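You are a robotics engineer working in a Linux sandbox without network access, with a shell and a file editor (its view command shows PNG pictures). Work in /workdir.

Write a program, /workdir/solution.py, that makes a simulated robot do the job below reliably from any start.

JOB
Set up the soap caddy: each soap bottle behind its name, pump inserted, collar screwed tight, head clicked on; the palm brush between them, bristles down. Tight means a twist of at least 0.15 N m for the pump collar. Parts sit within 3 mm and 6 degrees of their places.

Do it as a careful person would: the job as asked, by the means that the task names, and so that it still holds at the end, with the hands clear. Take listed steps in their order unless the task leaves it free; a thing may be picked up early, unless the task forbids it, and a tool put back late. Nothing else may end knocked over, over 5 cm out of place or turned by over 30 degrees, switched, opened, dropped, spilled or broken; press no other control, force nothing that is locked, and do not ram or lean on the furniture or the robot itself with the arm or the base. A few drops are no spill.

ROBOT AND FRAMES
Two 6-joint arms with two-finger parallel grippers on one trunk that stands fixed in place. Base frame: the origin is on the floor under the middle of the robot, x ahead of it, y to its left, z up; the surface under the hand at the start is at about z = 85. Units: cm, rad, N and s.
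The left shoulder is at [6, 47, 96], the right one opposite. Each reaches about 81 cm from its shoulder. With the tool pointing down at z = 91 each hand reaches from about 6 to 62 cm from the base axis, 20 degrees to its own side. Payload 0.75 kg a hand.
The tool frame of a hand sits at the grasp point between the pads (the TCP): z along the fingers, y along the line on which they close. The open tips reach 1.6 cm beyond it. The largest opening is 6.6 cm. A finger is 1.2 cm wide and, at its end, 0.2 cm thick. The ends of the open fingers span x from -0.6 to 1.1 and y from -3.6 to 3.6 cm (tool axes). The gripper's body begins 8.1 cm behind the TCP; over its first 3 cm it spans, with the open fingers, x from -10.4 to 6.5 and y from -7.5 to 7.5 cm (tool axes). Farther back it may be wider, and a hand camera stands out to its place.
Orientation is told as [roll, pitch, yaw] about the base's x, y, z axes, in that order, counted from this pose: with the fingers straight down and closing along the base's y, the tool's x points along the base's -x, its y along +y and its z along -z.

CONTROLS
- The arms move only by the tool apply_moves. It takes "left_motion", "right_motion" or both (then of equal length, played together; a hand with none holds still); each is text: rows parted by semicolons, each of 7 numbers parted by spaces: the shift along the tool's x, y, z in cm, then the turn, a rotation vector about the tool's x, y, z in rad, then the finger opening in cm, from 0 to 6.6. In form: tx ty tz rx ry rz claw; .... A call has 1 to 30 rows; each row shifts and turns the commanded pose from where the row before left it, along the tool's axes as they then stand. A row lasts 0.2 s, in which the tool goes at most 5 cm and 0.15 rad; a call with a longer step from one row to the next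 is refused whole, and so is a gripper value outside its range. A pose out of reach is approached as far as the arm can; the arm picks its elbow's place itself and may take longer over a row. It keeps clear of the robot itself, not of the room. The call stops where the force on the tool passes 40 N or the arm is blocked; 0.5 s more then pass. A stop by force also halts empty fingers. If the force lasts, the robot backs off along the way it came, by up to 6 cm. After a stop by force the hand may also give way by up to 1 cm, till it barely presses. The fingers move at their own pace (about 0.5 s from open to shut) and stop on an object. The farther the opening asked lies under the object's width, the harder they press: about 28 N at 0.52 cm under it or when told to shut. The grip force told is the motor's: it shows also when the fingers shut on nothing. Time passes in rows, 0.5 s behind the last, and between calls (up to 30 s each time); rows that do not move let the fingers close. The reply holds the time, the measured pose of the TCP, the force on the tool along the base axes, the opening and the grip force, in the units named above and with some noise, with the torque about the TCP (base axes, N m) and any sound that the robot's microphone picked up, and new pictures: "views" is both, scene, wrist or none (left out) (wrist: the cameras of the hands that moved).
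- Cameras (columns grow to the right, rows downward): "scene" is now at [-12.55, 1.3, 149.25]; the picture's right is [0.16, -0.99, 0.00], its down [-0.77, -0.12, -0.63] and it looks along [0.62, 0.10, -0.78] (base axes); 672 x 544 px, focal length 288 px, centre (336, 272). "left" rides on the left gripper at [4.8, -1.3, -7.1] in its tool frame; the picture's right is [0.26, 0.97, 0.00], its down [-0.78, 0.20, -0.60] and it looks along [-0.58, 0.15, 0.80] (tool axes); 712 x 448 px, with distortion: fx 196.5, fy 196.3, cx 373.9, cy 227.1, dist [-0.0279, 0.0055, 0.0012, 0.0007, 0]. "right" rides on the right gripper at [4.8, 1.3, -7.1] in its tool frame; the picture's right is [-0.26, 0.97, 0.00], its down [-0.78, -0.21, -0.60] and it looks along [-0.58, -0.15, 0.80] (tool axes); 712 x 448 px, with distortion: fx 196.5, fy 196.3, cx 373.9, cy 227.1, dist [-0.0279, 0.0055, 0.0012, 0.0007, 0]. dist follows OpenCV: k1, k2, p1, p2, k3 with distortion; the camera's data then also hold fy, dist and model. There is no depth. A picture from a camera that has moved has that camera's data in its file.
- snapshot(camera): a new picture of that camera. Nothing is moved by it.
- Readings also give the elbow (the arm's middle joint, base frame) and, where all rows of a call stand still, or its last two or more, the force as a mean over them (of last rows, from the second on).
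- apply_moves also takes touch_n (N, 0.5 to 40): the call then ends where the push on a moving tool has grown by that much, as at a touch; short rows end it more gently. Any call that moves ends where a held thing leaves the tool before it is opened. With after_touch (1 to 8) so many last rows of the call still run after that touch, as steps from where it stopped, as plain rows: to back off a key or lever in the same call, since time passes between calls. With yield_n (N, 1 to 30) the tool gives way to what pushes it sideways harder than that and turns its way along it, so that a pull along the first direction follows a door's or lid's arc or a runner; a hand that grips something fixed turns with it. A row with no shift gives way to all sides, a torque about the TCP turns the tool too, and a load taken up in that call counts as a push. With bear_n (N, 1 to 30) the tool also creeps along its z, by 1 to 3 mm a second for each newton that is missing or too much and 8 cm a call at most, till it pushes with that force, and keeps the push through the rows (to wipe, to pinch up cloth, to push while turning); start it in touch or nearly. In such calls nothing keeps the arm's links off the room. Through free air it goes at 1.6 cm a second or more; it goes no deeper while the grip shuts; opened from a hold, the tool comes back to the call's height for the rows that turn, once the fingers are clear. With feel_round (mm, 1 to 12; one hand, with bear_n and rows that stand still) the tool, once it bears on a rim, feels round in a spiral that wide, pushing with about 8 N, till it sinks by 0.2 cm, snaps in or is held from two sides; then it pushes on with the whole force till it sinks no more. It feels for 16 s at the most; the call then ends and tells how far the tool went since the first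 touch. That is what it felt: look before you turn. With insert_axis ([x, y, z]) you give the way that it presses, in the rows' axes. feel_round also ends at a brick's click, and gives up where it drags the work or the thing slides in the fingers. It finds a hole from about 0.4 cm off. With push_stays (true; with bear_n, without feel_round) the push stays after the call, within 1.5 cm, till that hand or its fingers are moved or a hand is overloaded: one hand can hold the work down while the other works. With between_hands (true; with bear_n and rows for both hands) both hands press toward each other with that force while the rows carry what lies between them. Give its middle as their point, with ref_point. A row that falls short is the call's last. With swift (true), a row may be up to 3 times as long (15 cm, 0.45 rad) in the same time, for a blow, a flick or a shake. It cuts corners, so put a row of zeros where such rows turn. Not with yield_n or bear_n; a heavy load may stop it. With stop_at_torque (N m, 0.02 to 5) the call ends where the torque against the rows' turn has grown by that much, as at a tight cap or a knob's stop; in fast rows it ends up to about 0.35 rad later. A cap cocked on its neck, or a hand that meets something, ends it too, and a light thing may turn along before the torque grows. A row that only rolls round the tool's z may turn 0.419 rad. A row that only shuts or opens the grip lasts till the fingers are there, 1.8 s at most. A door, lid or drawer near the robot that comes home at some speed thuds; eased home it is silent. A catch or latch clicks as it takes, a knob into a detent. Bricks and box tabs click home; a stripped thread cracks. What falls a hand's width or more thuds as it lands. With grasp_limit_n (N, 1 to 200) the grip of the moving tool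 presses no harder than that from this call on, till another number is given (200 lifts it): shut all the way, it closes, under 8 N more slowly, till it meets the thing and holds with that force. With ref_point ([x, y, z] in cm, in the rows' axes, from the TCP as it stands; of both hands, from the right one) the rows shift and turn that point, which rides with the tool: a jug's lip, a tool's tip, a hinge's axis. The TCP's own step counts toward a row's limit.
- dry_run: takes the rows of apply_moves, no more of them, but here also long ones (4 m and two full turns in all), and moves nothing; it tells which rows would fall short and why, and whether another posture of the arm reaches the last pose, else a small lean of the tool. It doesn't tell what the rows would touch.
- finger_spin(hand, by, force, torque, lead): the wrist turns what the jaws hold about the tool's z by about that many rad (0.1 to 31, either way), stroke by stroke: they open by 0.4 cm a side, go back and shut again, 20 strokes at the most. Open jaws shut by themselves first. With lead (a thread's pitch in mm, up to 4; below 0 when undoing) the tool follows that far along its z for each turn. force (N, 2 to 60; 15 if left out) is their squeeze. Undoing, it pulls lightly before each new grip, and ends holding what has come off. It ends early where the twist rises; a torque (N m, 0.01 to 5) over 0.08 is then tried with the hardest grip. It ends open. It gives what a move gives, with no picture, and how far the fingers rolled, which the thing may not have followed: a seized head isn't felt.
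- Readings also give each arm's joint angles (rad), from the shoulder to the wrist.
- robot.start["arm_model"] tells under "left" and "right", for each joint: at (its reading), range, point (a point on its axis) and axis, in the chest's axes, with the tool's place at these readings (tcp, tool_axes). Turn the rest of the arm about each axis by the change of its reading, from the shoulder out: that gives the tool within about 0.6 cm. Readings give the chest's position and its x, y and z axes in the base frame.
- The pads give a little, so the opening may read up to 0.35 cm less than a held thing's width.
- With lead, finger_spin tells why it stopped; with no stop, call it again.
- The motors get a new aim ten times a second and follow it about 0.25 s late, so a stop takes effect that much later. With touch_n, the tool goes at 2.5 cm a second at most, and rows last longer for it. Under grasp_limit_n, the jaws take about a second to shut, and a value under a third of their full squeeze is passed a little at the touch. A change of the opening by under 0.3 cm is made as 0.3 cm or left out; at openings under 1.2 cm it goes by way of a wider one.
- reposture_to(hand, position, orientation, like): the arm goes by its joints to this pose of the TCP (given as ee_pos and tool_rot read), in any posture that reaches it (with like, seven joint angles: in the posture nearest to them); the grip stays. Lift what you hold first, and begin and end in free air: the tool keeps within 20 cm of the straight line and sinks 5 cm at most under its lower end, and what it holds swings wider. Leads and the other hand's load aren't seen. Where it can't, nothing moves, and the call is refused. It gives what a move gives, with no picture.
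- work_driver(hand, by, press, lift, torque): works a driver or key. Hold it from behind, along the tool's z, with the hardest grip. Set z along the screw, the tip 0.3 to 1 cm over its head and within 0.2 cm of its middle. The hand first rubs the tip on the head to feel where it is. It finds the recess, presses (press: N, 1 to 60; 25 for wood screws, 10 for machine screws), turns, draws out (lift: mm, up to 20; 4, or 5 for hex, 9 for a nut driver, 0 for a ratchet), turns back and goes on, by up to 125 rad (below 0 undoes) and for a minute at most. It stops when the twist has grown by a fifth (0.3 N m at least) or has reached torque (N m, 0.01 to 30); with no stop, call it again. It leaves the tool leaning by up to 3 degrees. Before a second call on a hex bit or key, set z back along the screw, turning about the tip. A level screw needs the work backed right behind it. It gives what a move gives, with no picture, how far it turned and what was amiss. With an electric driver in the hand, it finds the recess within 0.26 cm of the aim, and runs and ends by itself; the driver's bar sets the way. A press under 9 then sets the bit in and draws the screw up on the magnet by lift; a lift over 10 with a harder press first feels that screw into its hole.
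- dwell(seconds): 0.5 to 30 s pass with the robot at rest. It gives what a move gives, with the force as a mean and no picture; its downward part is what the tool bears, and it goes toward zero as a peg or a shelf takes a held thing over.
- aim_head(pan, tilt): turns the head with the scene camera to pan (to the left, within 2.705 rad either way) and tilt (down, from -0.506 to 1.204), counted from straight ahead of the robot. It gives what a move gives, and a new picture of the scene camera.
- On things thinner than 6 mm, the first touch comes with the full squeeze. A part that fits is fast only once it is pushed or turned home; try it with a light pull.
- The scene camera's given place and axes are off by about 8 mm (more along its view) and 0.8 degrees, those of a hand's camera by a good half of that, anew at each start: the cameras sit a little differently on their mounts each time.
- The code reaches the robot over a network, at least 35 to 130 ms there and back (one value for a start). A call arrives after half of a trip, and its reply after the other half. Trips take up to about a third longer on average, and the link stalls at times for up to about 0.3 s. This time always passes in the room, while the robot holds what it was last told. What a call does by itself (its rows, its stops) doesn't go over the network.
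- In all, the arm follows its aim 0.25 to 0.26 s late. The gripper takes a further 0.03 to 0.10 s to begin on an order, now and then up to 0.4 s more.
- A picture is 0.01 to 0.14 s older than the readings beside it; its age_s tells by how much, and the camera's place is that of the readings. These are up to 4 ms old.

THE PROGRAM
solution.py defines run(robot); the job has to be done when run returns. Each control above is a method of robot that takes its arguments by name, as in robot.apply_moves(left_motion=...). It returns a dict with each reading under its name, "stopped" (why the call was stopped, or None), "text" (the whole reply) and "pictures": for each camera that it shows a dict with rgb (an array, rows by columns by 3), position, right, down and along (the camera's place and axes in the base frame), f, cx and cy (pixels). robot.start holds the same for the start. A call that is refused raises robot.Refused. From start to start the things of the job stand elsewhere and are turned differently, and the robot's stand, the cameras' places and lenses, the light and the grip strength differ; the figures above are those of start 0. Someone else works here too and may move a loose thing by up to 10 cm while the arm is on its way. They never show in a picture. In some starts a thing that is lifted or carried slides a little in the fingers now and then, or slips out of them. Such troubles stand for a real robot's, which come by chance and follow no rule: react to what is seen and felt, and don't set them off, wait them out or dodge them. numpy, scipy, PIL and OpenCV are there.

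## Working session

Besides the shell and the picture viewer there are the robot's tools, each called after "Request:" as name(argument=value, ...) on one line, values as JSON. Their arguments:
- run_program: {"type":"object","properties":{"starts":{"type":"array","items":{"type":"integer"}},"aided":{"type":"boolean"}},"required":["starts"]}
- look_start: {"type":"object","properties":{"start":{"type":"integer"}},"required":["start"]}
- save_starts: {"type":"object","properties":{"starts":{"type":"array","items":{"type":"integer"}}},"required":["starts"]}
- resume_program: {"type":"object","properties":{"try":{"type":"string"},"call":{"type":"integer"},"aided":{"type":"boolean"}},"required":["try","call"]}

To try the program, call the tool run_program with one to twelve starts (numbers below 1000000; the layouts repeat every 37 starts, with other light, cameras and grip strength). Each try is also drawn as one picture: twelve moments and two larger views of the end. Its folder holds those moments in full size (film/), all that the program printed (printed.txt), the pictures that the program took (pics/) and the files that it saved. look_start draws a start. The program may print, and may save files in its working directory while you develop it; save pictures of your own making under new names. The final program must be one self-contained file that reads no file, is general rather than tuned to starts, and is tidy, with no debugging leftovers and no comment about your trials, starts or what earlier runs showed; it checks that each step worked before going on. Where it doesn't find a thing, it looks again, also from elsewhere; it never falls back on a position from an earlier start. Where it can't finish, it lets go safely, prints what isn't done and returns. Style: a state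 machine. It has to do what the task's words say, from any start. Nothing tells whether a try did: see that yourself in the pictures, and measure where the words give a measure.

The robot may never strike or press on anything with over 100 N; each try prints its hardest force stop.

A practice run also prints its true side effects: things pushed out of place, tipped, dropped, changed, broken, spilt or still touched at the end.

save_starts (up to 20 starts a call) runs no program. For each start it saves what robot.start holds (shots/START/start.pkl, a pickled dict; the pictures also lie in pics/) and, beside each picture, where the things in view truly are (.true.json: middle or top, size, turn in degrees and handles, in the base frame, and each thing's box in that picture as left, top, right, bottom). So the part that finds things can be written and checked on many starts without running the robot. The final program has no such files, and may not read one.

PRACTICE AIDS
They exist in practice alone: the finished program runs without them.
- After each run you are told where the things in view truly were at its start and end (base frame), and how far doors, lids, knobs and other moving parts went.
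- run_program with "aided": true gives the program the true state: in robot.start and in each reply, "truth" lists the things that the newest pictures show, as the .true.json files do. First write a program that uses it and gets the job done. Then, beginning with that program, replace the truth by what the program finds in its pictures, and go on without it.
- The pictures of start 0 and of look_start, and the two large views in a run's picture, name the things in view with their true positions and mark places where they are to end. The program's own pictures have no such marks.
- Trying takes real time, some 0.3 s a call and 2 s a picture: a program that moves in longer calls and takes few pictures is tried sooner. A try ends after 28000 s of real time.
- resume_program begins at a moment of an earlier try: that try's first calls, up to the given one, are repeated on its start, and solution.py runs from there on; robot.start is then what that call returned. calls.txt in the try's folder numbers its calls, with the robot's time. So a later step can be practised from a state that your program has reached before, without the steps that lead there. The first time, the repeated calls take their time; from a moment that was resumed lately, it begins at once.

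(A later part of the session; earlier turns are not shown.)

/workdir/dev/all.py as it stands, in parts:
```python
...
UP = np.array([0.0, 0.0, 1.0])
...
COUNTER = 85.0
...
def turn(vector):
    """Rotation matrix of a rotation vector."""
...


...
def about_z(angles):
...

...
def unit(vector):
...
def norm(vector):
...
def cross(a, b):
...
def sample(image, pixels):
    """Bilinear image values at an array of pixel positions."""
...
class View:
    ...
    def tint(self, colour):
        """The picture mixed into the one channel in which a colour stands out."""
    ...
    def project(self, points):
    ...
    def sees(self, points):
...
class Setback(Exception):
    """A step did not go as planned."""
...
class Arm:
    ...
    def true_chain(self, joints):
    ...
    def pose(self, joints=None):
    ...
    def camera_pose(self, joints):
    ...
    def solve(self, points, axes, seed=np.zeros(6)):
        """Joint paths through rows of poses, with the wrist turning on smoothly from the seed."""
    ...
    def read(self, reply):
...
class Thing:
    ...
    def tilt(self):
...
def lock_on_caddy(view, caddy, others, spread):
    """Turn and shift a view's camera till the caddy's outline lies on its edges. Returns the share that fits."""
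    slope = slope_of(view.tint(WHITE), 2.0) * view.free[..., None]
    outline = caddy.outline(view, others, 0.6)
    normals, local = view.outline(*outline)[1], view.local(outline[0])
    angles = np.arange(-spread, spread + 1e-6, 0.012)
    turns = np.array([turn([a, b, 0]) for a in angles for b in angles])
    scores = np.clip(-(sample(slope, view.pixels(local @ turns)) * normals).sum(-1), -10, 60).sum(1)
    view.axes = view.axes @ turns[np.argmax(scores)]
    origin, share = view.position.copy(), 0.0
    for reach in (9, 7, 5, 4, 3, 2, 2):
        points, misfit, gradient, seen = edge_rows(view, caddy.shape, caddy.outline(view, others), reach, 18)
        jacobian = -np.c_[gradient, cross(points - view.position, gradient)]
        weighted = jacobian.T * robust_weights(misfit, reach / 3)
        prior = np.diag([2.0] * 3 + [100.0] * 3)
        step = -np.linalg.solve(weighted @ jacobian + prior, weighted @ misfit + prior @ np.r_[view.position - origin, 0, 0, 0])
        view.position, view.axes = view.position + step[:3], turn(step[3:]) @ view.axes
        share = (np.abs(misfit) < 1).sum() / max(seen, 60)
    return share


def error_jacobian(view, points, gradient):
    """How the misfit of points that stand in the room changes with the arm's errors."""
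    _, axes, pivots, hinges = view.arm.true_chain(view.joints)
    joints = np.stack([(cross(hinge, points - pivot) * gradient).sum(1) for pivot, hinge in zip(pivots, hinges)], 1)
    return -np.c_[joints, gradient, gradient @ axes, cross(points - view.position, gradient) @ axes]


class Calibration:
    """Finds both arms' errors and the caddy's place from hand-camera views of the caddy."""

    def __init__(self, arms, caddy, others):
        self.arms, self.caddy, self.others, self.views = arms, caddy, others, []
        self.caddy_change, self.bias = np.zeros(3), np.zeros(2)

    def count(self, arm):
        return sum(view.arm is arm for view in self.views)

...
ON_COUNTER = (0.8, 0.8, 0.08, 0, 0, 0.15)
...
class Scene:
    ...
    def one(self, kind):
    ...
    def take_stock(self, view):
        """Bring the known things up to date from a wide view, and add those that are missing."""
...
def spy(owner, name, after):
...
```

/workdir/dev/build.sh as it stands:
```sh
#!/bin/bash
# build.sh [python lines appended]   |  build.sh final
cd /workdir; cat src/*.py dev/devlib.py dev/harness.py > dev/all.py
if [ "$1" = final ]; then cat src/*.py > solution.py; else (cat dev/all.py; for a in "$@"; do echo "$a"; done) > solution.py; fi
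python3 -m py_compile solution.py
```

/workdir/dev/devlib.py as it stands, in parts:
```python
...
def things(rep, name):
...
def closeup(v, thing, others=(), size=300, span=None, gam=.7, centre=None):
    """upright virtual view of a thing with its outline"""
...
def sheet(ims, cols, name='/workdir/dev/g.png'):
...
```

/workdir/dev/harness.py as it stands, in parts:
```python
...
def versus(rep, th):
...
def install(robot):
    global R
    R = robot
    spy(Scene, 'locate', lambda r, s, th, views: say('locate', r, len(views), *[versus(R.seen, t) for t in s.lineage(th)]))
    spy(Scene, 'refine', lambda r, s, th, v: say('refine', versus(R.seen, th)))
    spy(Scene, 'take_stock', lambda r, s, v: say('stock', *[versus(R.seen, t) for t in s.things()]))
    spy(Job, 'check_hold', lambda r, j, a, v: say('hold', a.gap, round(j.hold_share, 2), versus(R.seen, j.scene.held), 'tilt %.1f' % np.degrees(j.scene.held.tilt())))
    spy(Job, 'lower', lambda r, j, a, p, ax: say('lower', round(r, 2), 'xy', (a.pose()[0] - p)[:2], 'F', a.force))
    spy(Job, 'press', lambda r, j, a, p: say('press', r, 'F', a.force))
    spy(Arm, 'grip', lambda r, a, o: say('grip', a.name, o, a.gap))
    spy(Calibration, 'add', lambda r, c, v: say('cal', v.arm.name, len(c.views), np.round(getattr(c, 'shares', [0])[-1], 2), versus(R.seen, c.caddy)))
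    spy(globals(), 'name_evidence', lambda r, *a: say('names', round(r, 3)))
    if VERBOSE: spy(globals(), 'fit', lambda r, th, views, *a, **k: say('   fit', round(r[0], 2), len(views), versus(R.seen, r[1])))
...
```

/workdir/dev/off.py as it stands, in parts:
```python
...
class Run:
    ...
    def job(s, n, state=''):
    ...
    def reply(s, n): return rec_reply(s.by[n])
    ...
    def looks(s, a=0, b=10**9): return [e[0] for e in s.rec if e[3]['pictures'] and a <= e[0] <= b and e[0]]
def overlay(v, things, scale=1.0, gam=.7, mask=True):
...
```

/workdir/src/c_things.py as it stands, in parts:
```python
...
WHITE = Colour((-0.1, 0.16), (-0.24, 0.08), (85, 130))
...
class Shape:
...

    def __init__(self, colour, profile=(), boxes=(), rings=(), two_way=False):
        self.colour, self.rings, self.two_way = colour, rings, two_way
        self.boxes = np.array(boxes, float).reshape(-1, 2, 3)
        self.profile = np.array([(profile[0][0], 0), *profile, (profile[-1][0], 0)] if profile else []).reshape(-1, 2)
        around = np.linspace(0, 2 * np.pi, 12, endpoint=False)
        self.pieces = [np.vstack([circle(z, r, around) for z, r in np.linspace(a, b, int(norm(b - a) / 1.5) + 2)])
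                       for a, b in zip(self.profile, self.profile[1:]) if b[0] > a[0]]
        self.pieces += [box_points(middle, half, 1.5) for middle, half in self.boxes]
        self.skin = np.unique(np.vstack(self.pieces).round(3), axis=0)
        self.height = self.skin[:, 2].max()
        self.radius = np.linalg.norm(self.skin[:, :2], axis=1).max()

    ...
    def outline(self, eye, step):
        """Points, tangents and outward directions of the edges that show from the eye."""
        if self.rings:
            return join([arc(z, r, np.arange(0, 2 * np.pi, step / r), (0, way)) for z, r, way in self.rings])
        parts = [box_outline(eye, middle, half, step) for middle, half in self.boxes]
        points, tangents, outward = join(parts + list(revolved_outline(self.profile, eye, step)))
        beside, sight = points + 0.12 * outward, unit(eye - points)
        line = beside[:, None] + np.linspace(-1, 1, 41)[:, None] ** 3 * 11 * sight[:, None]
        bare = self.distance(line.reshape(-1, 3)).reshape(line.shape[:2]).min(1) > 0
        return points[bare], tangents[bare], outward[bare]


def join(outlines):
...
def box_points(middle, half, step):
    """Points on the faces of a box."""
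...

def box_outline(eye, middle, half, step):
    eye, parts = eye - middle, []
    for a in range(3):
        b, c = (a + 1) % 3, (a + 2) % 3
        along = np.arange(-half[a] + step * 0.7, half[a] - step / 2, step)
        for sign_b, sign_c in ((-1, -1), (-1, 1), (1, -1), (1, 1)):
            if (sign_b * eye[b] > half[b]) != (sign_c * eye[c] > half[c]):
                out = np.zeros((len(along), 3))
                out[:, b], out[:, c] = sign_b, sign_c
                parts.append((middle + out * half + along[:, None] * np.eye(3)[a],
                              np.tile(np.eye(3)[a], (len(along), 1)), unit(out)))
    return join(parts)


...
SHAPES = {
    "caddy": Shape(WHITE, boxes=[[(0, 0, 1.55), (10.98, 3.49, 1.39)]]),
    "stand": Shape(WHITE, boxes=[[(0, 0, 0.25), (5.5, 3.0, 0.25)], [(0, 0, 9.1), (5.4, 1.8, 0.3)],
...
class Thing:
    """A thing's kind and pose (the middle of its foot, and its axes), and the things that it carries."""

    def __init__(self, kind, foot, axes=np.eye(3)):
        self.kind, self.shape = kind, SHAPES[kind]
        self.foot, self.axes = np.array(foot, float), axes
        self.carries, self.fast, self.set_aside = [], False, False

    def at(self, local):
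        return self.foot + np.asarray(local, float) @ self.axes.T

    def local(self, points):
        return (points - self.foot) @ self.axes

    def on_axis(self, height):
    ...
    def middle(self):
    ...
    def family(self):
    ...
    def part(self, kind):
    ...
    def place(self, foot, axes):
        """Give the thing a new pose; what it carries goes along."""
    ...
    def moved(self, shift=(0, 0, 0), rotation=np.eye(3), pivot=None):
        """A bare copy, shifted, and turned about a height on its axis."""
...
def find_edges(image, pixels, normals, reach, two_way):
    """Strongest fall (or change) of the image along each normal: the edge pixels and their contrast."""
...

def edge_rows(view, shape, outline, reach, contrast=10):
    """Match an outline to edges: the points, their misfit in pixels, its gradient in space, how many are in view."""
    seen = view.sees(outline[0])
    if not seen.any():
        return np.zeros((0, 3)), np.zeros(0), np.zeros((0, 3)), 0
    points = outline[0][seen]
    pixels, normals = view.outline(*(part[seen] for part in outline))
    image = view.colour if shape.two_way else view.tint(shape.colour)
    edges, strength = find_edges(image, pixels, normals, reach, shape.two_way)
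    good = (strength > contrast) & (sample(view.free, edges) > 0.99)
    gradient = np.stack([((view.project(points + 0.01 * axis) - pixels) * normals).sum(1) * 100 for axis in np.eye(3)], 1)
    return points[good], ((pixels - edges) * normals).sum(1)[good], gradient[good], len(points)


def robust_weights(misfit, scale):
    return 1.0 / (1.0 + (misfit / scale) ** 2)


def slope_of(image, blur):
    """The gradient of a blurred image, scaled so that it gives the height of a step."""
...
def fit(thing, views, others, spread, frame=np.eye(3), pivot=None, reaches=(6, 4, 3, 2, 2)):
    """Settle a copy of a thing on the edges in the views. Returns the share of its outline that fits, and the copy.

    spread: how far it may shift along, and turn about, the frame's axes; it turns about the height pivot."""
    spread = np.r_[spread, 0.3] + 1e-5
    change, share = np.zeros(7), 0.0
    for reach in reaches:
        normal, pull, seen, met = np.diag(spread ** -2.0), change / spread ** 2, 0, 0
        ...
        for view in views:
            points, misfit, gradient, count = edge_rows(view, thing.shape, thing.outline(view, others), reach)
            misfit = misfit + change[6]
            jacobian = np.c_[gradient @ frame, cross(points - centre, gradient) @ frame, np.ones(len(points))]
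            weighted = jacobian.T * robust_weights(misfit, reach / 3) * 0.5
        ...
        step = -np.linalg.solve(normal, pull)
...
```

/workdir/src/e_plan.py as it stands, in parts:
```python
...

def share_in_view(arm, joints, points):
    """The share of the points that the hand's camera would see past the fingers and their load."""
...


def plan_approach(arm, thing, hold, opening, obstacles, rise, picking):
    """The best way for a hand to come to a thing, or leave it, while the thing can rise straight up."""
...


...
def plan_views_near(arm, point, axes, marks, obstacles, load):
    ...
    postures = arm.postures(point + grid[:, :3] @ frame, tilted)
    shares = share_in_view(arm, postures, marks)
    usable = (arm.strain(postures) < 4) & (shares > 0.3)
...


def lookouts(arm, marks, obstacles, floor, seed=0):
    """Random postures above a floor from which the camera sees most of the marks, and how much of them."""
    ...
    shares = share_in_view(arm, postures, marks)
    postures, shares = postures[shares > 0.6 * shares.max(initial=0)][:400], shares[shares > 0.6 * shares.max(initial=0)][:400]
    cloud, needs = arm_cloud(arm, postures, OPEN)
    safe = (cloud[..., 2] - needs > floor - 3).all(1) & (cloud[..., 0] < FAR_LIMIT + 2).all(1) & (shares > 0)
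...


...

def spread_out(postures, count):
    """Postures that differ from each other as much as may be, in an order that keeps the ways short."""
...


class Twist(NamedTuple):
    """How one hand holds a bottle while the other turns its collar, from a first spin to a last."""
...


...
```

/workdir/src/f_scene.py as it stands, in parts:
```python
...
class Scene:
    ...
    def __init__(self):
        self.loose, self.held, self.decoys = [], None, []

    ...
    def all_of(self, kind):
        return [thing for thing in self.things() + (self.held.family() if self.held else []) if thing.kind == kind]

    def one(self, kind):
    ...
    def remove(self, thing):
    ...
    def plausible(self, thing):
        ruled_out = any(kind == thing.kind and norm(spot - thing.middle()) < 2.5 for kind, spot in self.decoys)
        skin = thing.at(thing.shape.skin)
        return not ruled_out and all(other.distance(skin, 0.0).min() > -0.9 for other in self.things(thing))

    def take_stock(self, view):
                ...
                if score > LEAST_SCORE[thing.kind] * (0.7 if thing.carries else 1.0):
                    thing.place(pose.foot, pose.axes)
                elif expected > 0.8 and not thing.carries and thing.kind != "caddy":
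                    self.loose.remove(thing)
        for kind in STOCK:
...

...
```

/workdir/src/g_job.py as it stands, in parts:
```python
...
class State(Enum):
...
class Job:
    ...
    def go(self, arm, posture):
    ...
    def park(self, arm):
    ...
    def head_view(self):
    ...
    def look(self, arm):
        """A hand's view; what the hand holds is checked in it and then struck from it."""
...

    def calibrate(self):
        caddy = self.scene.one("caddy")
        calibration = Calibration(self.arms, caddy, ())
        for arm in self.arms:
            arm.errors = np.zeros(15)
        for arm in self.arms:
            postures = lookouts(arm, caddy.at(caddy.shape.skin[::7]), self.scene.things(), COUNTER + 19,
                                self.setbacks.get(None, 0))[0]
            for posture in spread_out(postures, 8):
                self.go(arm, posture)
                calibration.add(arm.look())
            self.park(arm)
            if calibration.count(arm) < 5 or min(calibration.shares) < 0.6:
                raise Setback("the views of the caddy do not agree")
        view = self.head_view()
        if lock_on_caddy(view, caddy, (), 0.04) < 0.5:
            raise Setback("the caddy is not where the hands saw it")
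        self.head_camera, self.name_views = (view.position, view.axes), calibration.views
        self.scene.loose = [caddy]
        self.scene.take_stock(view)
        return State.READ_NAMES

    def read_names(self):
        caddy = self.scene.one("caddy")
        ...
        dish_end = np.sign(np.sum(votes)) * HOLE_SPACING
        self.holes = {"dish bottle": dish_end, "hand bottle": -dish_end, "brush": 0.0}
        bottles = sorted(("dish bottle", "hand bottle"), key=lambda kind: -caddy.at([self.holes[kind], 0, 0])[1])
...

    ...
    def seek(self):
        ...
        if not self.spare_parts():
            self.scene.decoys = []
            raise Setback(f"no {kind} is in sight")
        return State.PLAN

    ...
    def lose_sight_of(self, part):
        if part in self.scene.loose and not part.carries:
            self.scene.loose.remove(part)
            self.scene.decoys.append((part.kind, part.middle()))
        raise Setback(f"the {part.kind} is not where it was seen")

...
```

View /workdir/dev/g.png

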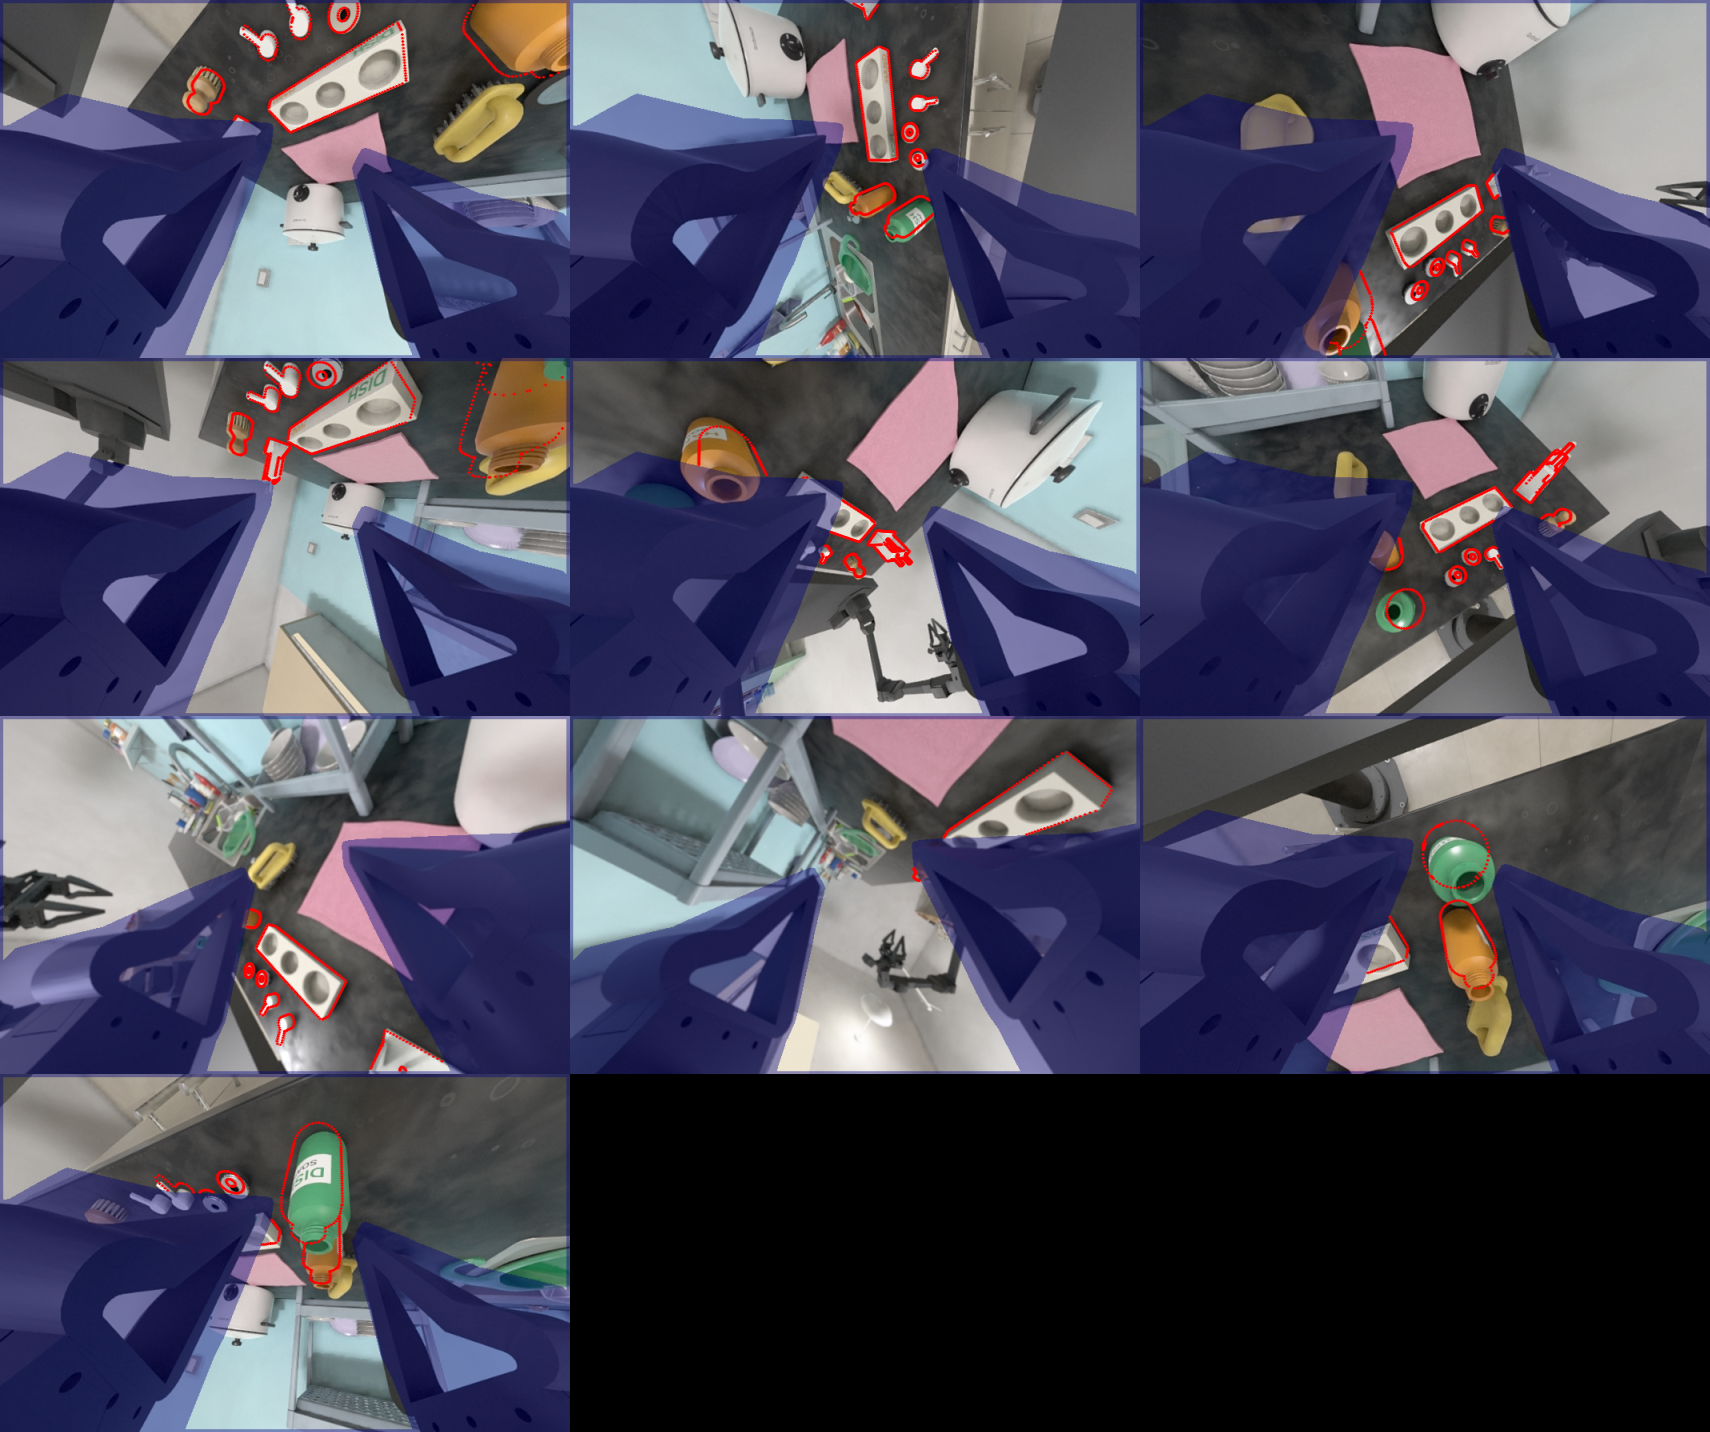

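```bash
cd /workdir && python3 - <<'EOF'
p='/workdir/src/c_things.py'; s=open(p).read()
old=s[s.index("def edge_rows("):s.index("def robust_weights")]
new='''def match_edges(view, shape, outline, reach, contrast=10):
    """Match an outline to edges. Returns its points with their edge pixels and normals, and how many are in view."""
    points, tangents, outward = (part[view.sees(outline[0])] for part in outline)
    pixels, normals = view.outline(points, tangents, outward)
    image = view.colour if shape.two_way else view.tint(shape.colour)
    edges, strength = find_edges(image, pixels, normals, reach, shape.two_way)
    good = (strength > contrast) & (sample(view.free, edges) > 0.99)
    return (points[good], edges[good], normals[good]), len(points)


def misfit_of(view, points, edges, normals):
    """How many pixels each point lies outside its edge, and the gradient of that in space."""
    pixels = view.project(points)
    gradient = [((view.project(points + 0.01 * axis) - pixels) * normals).sum(1) * 100 for axis in np.eye(3)]
    return ((pixels - edges) * normals).sum(1), np.stack(gradient, 1)


'''
s=s.replace(old,new)
s=s.replace("""            points, misfit, gradient, count = edge_rows(view, thing.shape, thing.outline(view, others), reach)
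            misfit = misfit + change[6]
""","""            matches, count = match_edges(view, thing.shape, thing.outline(view, others), reach)
            points, (misfit, gradient) = matches[0], misfit_of(view, *matches)
            misfit = misfit + change[6]
""")
open(p,'w').write(s)
EOF
cat > src/d_calib.py <<'EOF'


# ---------------------------------------------------------------- calibration

ERROR_SPREAD = np.r_[[0.02, 0.015, 0.015, 0.04, 0.04, 0.04], [1.0] * 3, [0.4, 0.4, 0.7], [0.008] * 3]


def lock_on_caddy(view, caddy, spread):
    """Turn and shift a view's camera till the caddy's outline lies on its edges. Returns the share that fits."""
    slope = slope_of(view.tint(WHITE), 2.0) * view.free[..., None]
    outline = caddy.outline(view, step=0.6)
    normals, local = view.outline(*outline)[1], view.local(outline[0])
    angles = np.arange(-spread, spread + 1e-6, 0.012)
    turns = np.array([turn([a, b, 0]) for a in angles for b in angles])
    scores = np.clip(-(sample(slope, view.pixels(local @ turns)) * normals).sum(-1), -10, 60).sum(1)
    view.axes = view.axes @ turns[np.argmax(scores)]
    origin, share = view.position.copy(), 0.0
    for reach in (9, 7, 5, 4, 3, 2, 2):
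        matches, seen = match_edges(view, caddy.shape, caddy.outline(view), reach, 18)
        misfit, gradient = misfit_of(view, *matches)
        jacobian = -np.c_[gradient, cross(matches[0] - view.position, gradient)]
        weighted = jacobian.T * robust_weights(misfit, reach / 3)
        prior = np.diag([2.0] * 3 + [100.0] * 3)
        step = -np.linalg.solve(weighted @ jacobian + prior, weighted @ misfit + prior @ np.r_[view.position - origin, 0, 0, 0])
        view.position, view.axes = view.position + step[:3], turn(step[3:]) @ view.axes
        share = (np.abs(misfit) < 1).sum() / max(seen, 70)
    return share


def error_jacobian(arm, joints, points, gradient):
    """How the misfit of points that stand in the room changes with the arm's errors."""
    (_, axes, pivots, hinges), camera = arm.true_chain(joints), arm.camera_pose(joints)[0]
    by_joints = np.stack([(cross(hinge, points - pivot) * gradient).sum(1) for pivot, hinge in zip(pivots, hinges)], 1)
    return -np.c_[by_joints, gradient, gradient @ axes, cross(points - camera, gradient) @ axes]


def telling_postures(arm, postures, marks, count):
    """The postures whose views of the marks tell most about the arm's errors, in an order that keeps the ways short."""
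    lessons = []
    for joints in postures:
        points = marks[in_view(arm, joints, marks)]
        sights = points - arm.camera_pose(joints)[0]
        across = (np.eye(3) - unit(sights)[:, :, None] * unit(sights)[:, None]) / np.linalg.norm(sights, axis=1)[:, None, None]
        jacobian = 100 * error_jacobian(arm, joints, np.repeat(points, 3, 0), across.reshape(-1, 3))
        lessons.append(jacobian.T @ jacobian / len(marks))
    lessons, known, chosen = np.array(lessons), np.diag(ERROR_SPREAD ** -2.0), []
    for _ in range(min(count, len(postures))):
        gains = np.linalg.slogdet(known + lessons)[1]
        gains[chosen] = -np.inf
        chosen.append(int(np.argmax(gains)))
        known = known + lessons[chosen[-1]]
    ordered = [max(chosen, key=lambda k: in_view(arm, postures[k], marks).sum())]
    while len(ordered) < len(chosen):
        ordered.append(min(set(chosen) - set(ordered), key=lambda k: np.abs(postures[k] - postures[ordered[-1]]).max()))
    return postures[ordered]


class Calibration:
    """Finds both arms' errors and the caddy's place from hand-camera views of the caddy."""

    def __init__(self, arms, caddy):
        self.arms, self.caddy, self.first_caddy, self.matches = arms, caddy, caddy.moved(), {}
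        # For each arm its errors and the bias of its camera's edges; then the caddy's shift and turn.
        self.state, self.spread = np.zeros(35), np.r_[ERROR_SPREAD, 0.3, ERROR_SPREAD, 0.3, 1.5, 1.5, 0.03]
        self.apply()

    def count(self, arm):
        return sum(view.arm is arm for view in self.matches)

    def apply(self):
        self.arms[0].errors, self.arms[1].errors = self.state[:15], self.state[16:31]
        self.caddy.place(self.first_caddy.foot + np.r_[self.state[32:34], 0], about_z(self.state[34]) @ self.first_caddy.axes)
        for view in self.matches:
            view.position, view.axes = view.arm.camera_pose(view.joints)

    def match(self, view, reach):
        (points, edges, normals), _ = match_edges(view, self.caddy.shape, self.caddy.outline(view), reach, 18)
        return self.caddy.local(points), edges, normals

    def add(self, view):
        """Take in a view if the caddy shows in it in a way that agrees with the other views."""
        known, state, matches = self.count(view.arm), self.state, self.matches
        if lock_on_caddy(view, self.caddy, 0.2 if known < 2 else 0.1 if known < 5 else 0.04) < 0.55:
            return
        self.matches = {**matches, view: self.match(view, 2)}
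        for scale in (30, 10, 3, 1.5, 1):
            self.adjust(scale)
        for reach in (3, 2):
            self.matches = {view: self.match(view, reach) for view in self.matches}
            worst_share = self.adjust(reach / 3)
        if worst_share < 0.75:
            self.state, self.matches = state, matches
            self.apply()

    def adjust(self, scale):
        """One Gauss-Newton step over all views. Returns the share of edges that fit in the worst view."""
        normal, pull, shares = np.diag(self.spread ** -2.0), self.state / self.spread ** 2, []
        self.apply()
        for view, (points, edges, normals) in self.matches.items():
            first, points = 16 * self.arms.index(view.arm), self.caddy.at(points)
            misfit, gradient = misfit_of(view, points, edges, normals)
            misfit, jacobian = misfit + self.state[first + 15], np.zeros((len(points), 35))
            jacobian[:, first:first + 16] = np.c_[error_jacobian(view.arm, view.joints, points, gradient), np.ones(len(points))]
            jacobian[:, 32:] = np.c_[gradient[:, :2], cross(points - self.caddy.foot, gradient)[:, 2]]
            weighted = jacobian.T * robust_weights(misfit, scale) * 2.0 / max(1.0, scale)
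            normal, pull = normal + weighted @ jacobian, pull + weighted @ misfit
            shares.append((np.abs(misfit) < 1).sum() / max(len(misfit), 40))
        self.state = self.state - np.linalg.solve(normal, pull)
        self.apply()
        return min(shares)
EOF
python3 - <<'EOF'
p='/workdir/src/e_plan.py'; s=open(p).read()
old=s[s.index("def share_in_view("):s.index("def plan_approach")]
s=s.replace(old,'''def in_view(arm, joints, points):
    """Which of the points the hand's camera would see past the fingers and their load."""
    position, axes = arm.camera_pose(joints)
    local = (points - position[..., None, :]) @ axes
    return (sample(arm.lens.free, arm.lens.pixels(local)) > 0.99) & (local[..., 2] > 3)


''')
s=s.replace("share_in_view(arm, postures, marks)","in_view(arm, postures, marks).mean(-1)")
old=s[s.index("def spread_out("):s.index("class Twist")]
s=s.replace(old,"")
s=s.replace("""    postures, shares = postures[shares > 0.6 * shares.max(initial=0)][:400], shares[shares > 0.6 * shares.max(initial=0)][:400]
""","""    ample = np.flatnonzero(shares > 0.8 * shares.max(initial=0))[:400]
    postures, shares = postures[ample], shares[ample]
""")
open(p,'w').write(s)
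p='/workdir/src/g_job.py'; s=open(p).read()
old=s[s.index("    def calibrate(self)"):s.index("    def read_names")]
s=s.replace(old,'''    def calibrate(self):
        caddy = self.scene.one("caddy")
        calibration, marks = Calibration(self.arms, caddy), box_points(*caddy.shape.boxes[0], 4.0)
        for arm in self.arms:
            postures, _ = lookouts(arm, caddy.at(marks), self.scene.things(), COUNTER + 19, self.setbacks.get(None, 0))
            for posture in telling_postures(arm, postures, caddy.at(marks), 9):
                self.go(arm, posture)
                calibration.add(arm.look())
            self.park(arm)
            if calibration.count(arm) < 6:
                raise Setback("the views of the caddy do not agree")
        view = self.head_view()
        if lock_on_caddy(view, caddy, 0.04) < 0.5:
            raise Setback("the caddy is not where the hands saw it")
        self.head_camera, self.name_views = (view.position, view.axes), list(calibration.matches)
        self.scene.loose = [caddy]
        self.scene.take_stock(view)
        return State.READ_NAMES

''')
open(p,'w').write(s)
p='/workdir/dev/harness.py'; s=open(p).read()
s=s.replace("len(c.views), np.round(getattr(c, 'shares', [0])[-1], 2)","len(c.matches)")
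open(p,'w').write(s)
EOF
bash dev/build.sh; cat > dev/u2.py <<'EOF'
from off import *
r = Run(19); j = r.job(3, 'CALIB'); c = j.scene.one('caddy'); cal = Calibration(j.arms, c)
for n in r.looks(4, 39):
    v = r.view(j, n); cal.add(v); print(n, len(cal.matches), round(cal.adjust(.66),2), versus(r.reply(n), c))
for a in j.arms: print(np.degrees(a.errors[:6]).round(2), a.errors[6:12].round(2), np.degrees(a.errors[12:]).round(2))
print(cal.state[[15,31]])
b = j.scene.one('dish bottle')
vs=[r.view(j, n) for n in (44,46)]
s,p = fit(b, vs[:1], [], ON_COUNTER, reaches=(15,8, 5, 4, 3, 2, 2)); print(s, versus(r.reply(44), p))
s,p = fit(p, vs, [], ON_COUNTER, reaches=(8, 5, 4, 3, 2, 2)); print(s, versus(r.reply(44), p)); b.place(p.foot,p.axes)
sheet([overlay(r.view(j, n), [c,b], .8) for n in [5,16,18,34,44,46]], 3)
EOF
cd dev; python3 u2.py
```

```text
5 1 1.0 caddy:-6.3,5.0,0.0 y1
7 2 1.0 caddy:-2.6,1.2,0.0 y1
9 3 1.0 caddy:-3.2,2.0,0.0 y1
11 3 1.0 caddy:-3.2,2.0,0.0 y1
13 3 1.0 caddy:-3.2,2.0,0.0 y1
16 4 1.0 caddy:-3.1,2.4,0.0 y1
18 5 0.85 caddy:-3.4,2.2,0.0 y1
20 6 0.99 caddy:-2.5,2.6,0.0 y1
24 7 1.0 caddy:-2.8,4.4,0.0 y1
26 8 0.99 caddy:-0.9,7.2,0.0 y1
28 9 0.99 caddy:0.8,7.2,0.0 y1
30 9 0.99 caddy:0.8,7.1,0.0 y1
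32 10 0.98 caddy:-1.0,4.6,0.0 y1
34 10 0.98 caddy:-1.0,4.5,0.0 y1
36 11 0.99 caddy:-0.8,4.5,0.0 y1
38 12 0.97 caddy:-0.7,4.3,0.0 y1
[ 0.06 -0.14  0.15 -2.49  0.25  0.31] [-0.37 -0.22 -0.18 -0.34 -0.54  0.32] [ 0.2  -0.36  0.06]
[ 0.09 -0.54 -0.08  1.92 -2.15  2.92] [-0.18 -0.17 -0.5  -0.37  0.12 -0.32] [0.11 0.27 0.09]
[0.071 0.302]
0.45217391304347826 dish bottle:-3.3,2.5,-0.1
0.5265486725663717 dish bottle:-3.1,2.7,-0.3
```

View /workdir/dev/g.png

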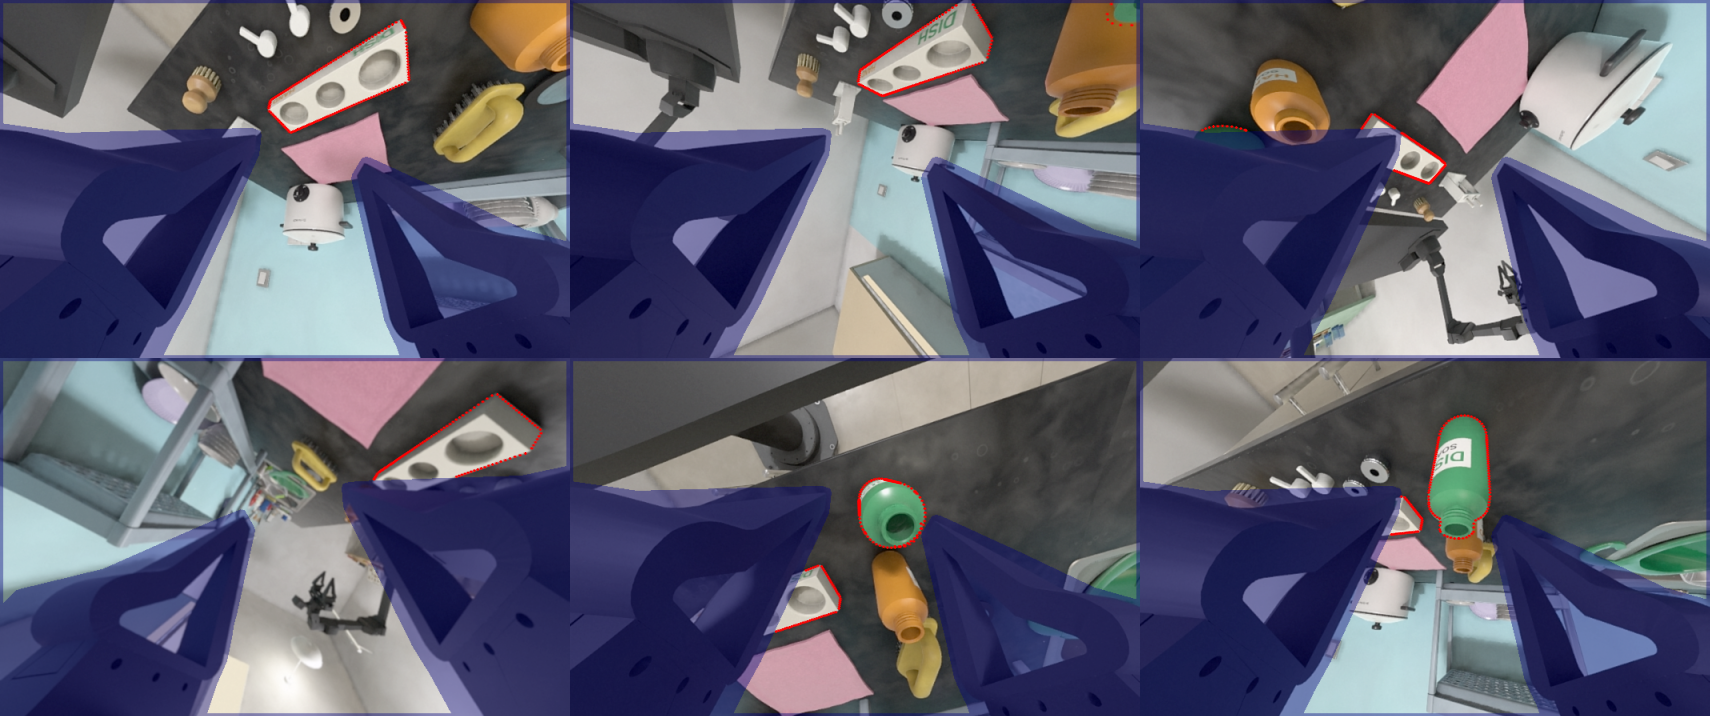

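```bash
cd /workdir && cat > dev/u2.py <<'EOF'
from off import *
r = Run(19); j = r.job(3, 'CALIB'); c = j.scene.one('caddy'); cal = Calibration(j.arms, c); ims=[]
spy(A.__dict__, 'lock_on_caddy', lambda s, v, c, sp: (print('  lock', round(s,2)), ims.append(overlay(v,[c],.8)) if s<.55 else 0))
for n in r.looks(4, 39):
    v = r.view(j, n); cal.add(v); print(n, len(cal.matches), round(cal.adjust(.66),2), versus(r.reply(n), c))
b = j.scene.one('dish bottle')
vs=[r.view(j, n) for n in (44,46)]
s,p = fit(b, vs[:1], [], ON_COUNTER, reaches=(15,8, 5, 4, 3, 2, 2))
s,p = fit(p, vs, [], ON_COUNTER, reaches=(8, 5, 4, 3, 2, 2)); b.place(p.foot,p.axes)
for v in vs: ims.append(cv2.resize(closeup(v,b,size=570,span=6)[106:-106],(570,358)))
s,p = fit(p, vs, [], (.8,.8,.5,.03,.03,0), reaches=(8, 5, 4, 3, 2, 2)); print(s, versus(r.reply(44), p), np.degrees(p.tilt()))
for v in vs: ims.append(cv2.resize(closeup(v,p,size=570,span=6)[106:-106],(570,358)))
sheet(ims, 3)
EOF
cd dev; python3 u2.py
```

```text
  lock 0.89
5 1 1.0 caddy:-6.3,5.0,0.0 y1
  lock 0.96
7 2 1.0 caddy:-2.6,1.2,0.0 y1
  lock 0.9
9 3 1.0 caddy:-3.2,2.0,0.0 y1
  lock 0.93
11 3 1.0 caddy:-3.2,2.0,0.0 y1
  lock 0.25
13 3 1.0 caddy:-3.2,2.0,0.0 y1
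  lock 0.97
16 4 1.0 caddy:-3.1,2.4,0.0 y1
  lock 0.75
18 5 0.85 caddy:-3.4,2.2,0.0 y1
  lock 0.77
20 6 0.99 caddy:-2.5,2.6,0.0 y1
  lock 0.79
24 7 1.0 caddy:-2.8,4.4,0.0 y1
  lock 0.73
26 8 0.99 caddy:-0.9,7.2,0.0 y1
  lock 0.83
28 9 0.99 caddy:0.8,7.2,0.0 y1
  lock 0.42
30 9 0.99 caddy:0.8,7.1,0.0 y1
  lock 0.68
32 10 0.98 caddy:-1.0,4.6,0.0 y1
  lock 0.21
34 10 0.98 caddy:-1.0,4.5,0.0 y1
  lock 0.79
36 11 0.99 caddy:-0.8,4.5,0.0 y1
  lock 0.88
38 12 0.97 caddy:-0.7,4.3,0.0 y1
0.5221238938053098 dish bottle:-3.0,2.8,-0.4 0.2330004146272766
```

View /workdir/dev/g.png

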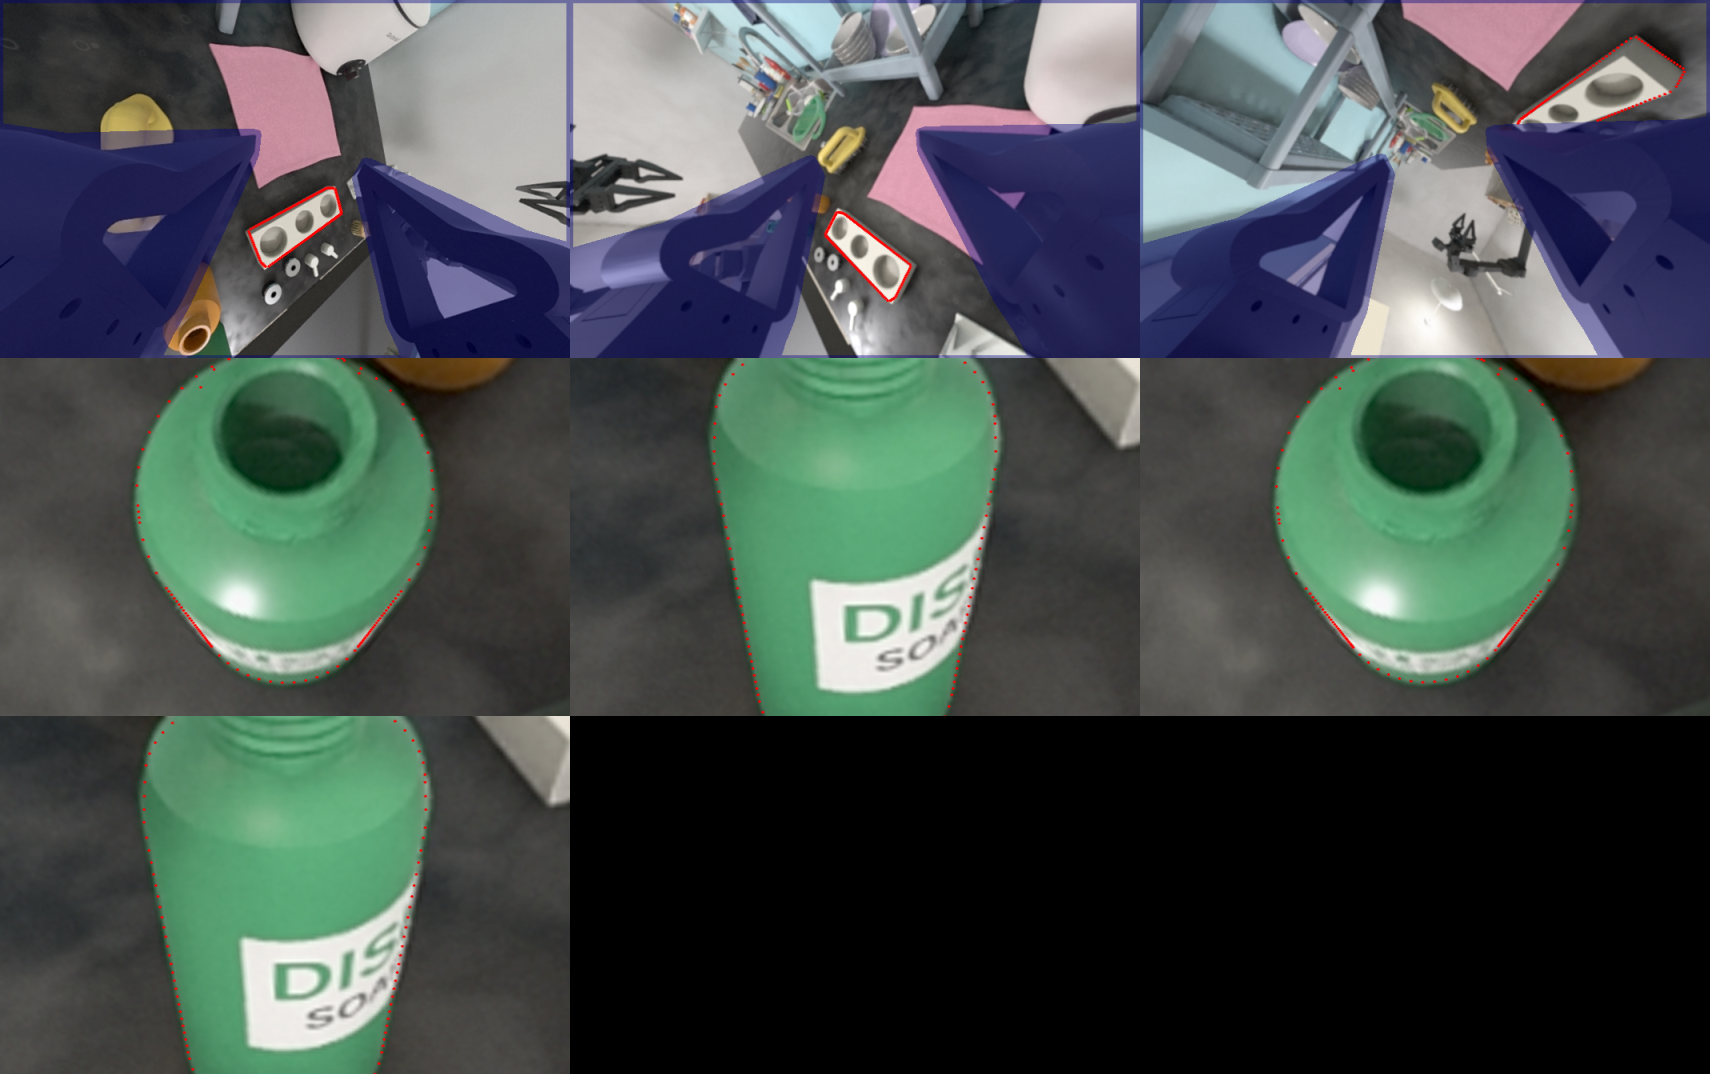

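```bash
cd /workdir && python3 - <<'EOF'
p='/workdir/src/c_things.py'; s=open(p).read()
s=s.replace('''    def __init__(self, colour, profile=(), boxes=(), rings=(), two_way=False):
        self.colour, self.rings, self.two_way = colour, rings, two_way
''','''    def __init__(self, colour, profile=(), boxes=(), rings=(), two_way=False, bright_top=False):
        self.colour, self.rings, self.two_way, self.bright_top = colour, rings, two_way, bright_top
''')
s=s.replace('''        parts = [box_outline(eye, middle, half, step) for middle, half in self.boxes]
''','''        parts = [box_outline(eye, middle, half, step, self.bright_top) for middle, half in self.boxes]
        if self.bright_top:
            return join(parts)
''')
s=s.replace('''def box_outline(eye, middle, half, step):
    eye, parts = eye - middle, []
''','''def box_outline(eye, middle, half, step, whole_top):
    """The silhouette of a box, and if asked all edges of its top face."""
    eye, parts = eye - middle, []
''')
s=s.replace('''            if (sign_b * eye[b] > half[b]) != (sign_c * eye[c] > half[c]):
                out = np.zeros((len(along), 3))
                out[:, b], out[:, c] = sign_b, sign_c
                parts.append((middle + out * half + along[:, None] * np.eye(3)[a],
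                              np.tile(np.eye(3)[a], (len(along), 1)), unit(out)))
''','''            corner = sign_b * np.eye(3)[b] + sign_c * np.eye(3)[c]
            on_top = whole_top and corner[2] > 0
            if on_top or (sign_b * eye[b] > half[b]) != (sign_c * eye[c] > half[c]):
                parts.append(np.broadcast_arrays(middle + corner * half + along[:, None] * np.eye(3)[a],
                                                 np.eye(3)[a], unit(corner - on_top * UP)))
''')
s=s.replace('''boxes=[[(0, 0, 1.55), (10.98, 3.49, 1.39)]]),''','''boxes=[[(0, 0, 1.55), (10.98, 3.49, 1.39)]], bright_top=True),''')
s=s.replace('''    points, tangents, outward = (part[view.sees(outline[0])] for part in outline)
''','''    spaced = np.unique((view.project(outline[0]) / 1.5).round() @ [10000, 1], return_index=True)[1]
    points, tangents, outward = (part[spaced[view.sees(outline[0][spaced])]] for part in outline)
''')
s=s.replace("self.carries, self.fast, self.set_aside = [], False, False","self.carries = []\n        self.fast = self.set_aside = self.doubted = False")
open(p,'w').write(s)

p='/workdir/src/f_scene.py'; s=open(p).read()
s=s.replace("self.loose, self.held, self.decoys = [], None, []","self.loose, self.held = [], None")
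s=s.replace('''        return [thing for thing in self.things() + (self.held.family() if self.held else []) if thing.kind == kind]
''','''        known = self.things() + (self.held.family() if self.held else [])
        return [thing for thing in known if thing.kind == kind and not thing.doubted]
''')
s=s.replace('''        ruled_out = any(kind == thing.kind and norm(spot - thing.middle()) < 2.5 for kind, spot in self.decoys)
        skin = thing.at(thing.shape.skin)
        return not ruled_out and all(''','''        skin = thing.at(thing.shape.skin)
        return all(''')
s=s.replace('''                    thing.place(pose.foot, pose.axes)
                elif expected''','''                    thing.place(pose.foot, pose.axes)
                    thing.doubted = False
                elif expected''')
open(p,'w').write(s)

p='/workdir/src/g_job.py'; s=open(p).read()
s=s.replace('''            self.scene.decoys = []
''','''            for thing in self.scene.things():
                thing.doubted = False
''')
s=s.replace('''        if part in self.scene.loose and not part.carries:
            self.scene.loose.remove(part)
            self.scene.decoys.append((part.kind, part.middle()))
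''','''        part.doubted = not part.carries
''')
open(p,'w').write(s)
EOF
bash dev/build.sh "STOP = lambda job, st: sum(job.setbacks.values()) >= 1"; cd dev; python3 u2.py | tail -20
```

```text
Traceback (most recent call last):
  File "/workdir/dev/u2.py", line 2, in <module>
    r = Run(19); j = r.job(3, 'CALIB'); c = j.scene.one('caddy'); cal = Calibration(j.arms, c); ims=[]
                                            ~~~~~~~~~~~^^^^^^^^^
  File "/workdir/dev/all.py", line 1128, in one
    return next(iter(self.all_of(kind)), None)
                     ~~~~~~~~~~~^^^^^^
  File "/workdir/dev/all.py", line 1125, in all_of
    return [thing for thing in known if thing.kind == kind and not thing.doubted]
                                                                   ^^^^^^^^^^^^^
AttributeError: 'Thing' object has no attribute 'doubted'
```

```bash
cd /workdir && python3 - <<'EOF'
p='/workdir/src/c_things.py'; s=open(p).read()
s=s.replace("self.carries = []\n        self.fast = self.set_aside = self.doubted = False","self.carries = []")
s=s.replace('''and the things that it carries."""
''','''and the things that it carries."""

    fast = False       # screwed tight or clicked on
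    set_aside = False  # taken out of the caddy to be worked on
    doubted = False    # a close look did not bear it out
''')
open(p,'w').write(s)
EOF
bash dev/build.sh "STOP = lambda job, st: sum(job.setbacks.values()) >= 1"; cd dev; python3 u2.py | tail -20
```

```text
18 5 0.99 caddy:-2.7,2.0,0.0 y1
  lock 0.64
20 6 0.99 caddy:-2.7,2.1,0.0 y1
  lock 0.74
24 7 0.99 caddy:-3.8,1.0,0.0 y1
  lock 0.76
26 8 0.99 caddy:-4.0,4.5,0.0 y1
  lock 0.84
28 9 0.99 caddy:-4.1,5.0,0.0 y1
  lock 0.19
30 9 0.99 caddy:-4.0,5.1,0.0 y1
  lock 0.88
32 10 0.98 caddy:-1.7,4.4,0.0 y1
  lock 0.86
34 11 0.99 caddy:-1.9,4.6,0.0 y1
  lock 0.74
36 12 0.99 caddy:-1.6,3.8,0.0 y1
  lock 0.81
38 13 0.99 caddy:-1.5,3.7,0.0 y1
0.504950495049505 dish bottle:-2.1,1.5,0.9 0.6018460561558884
```

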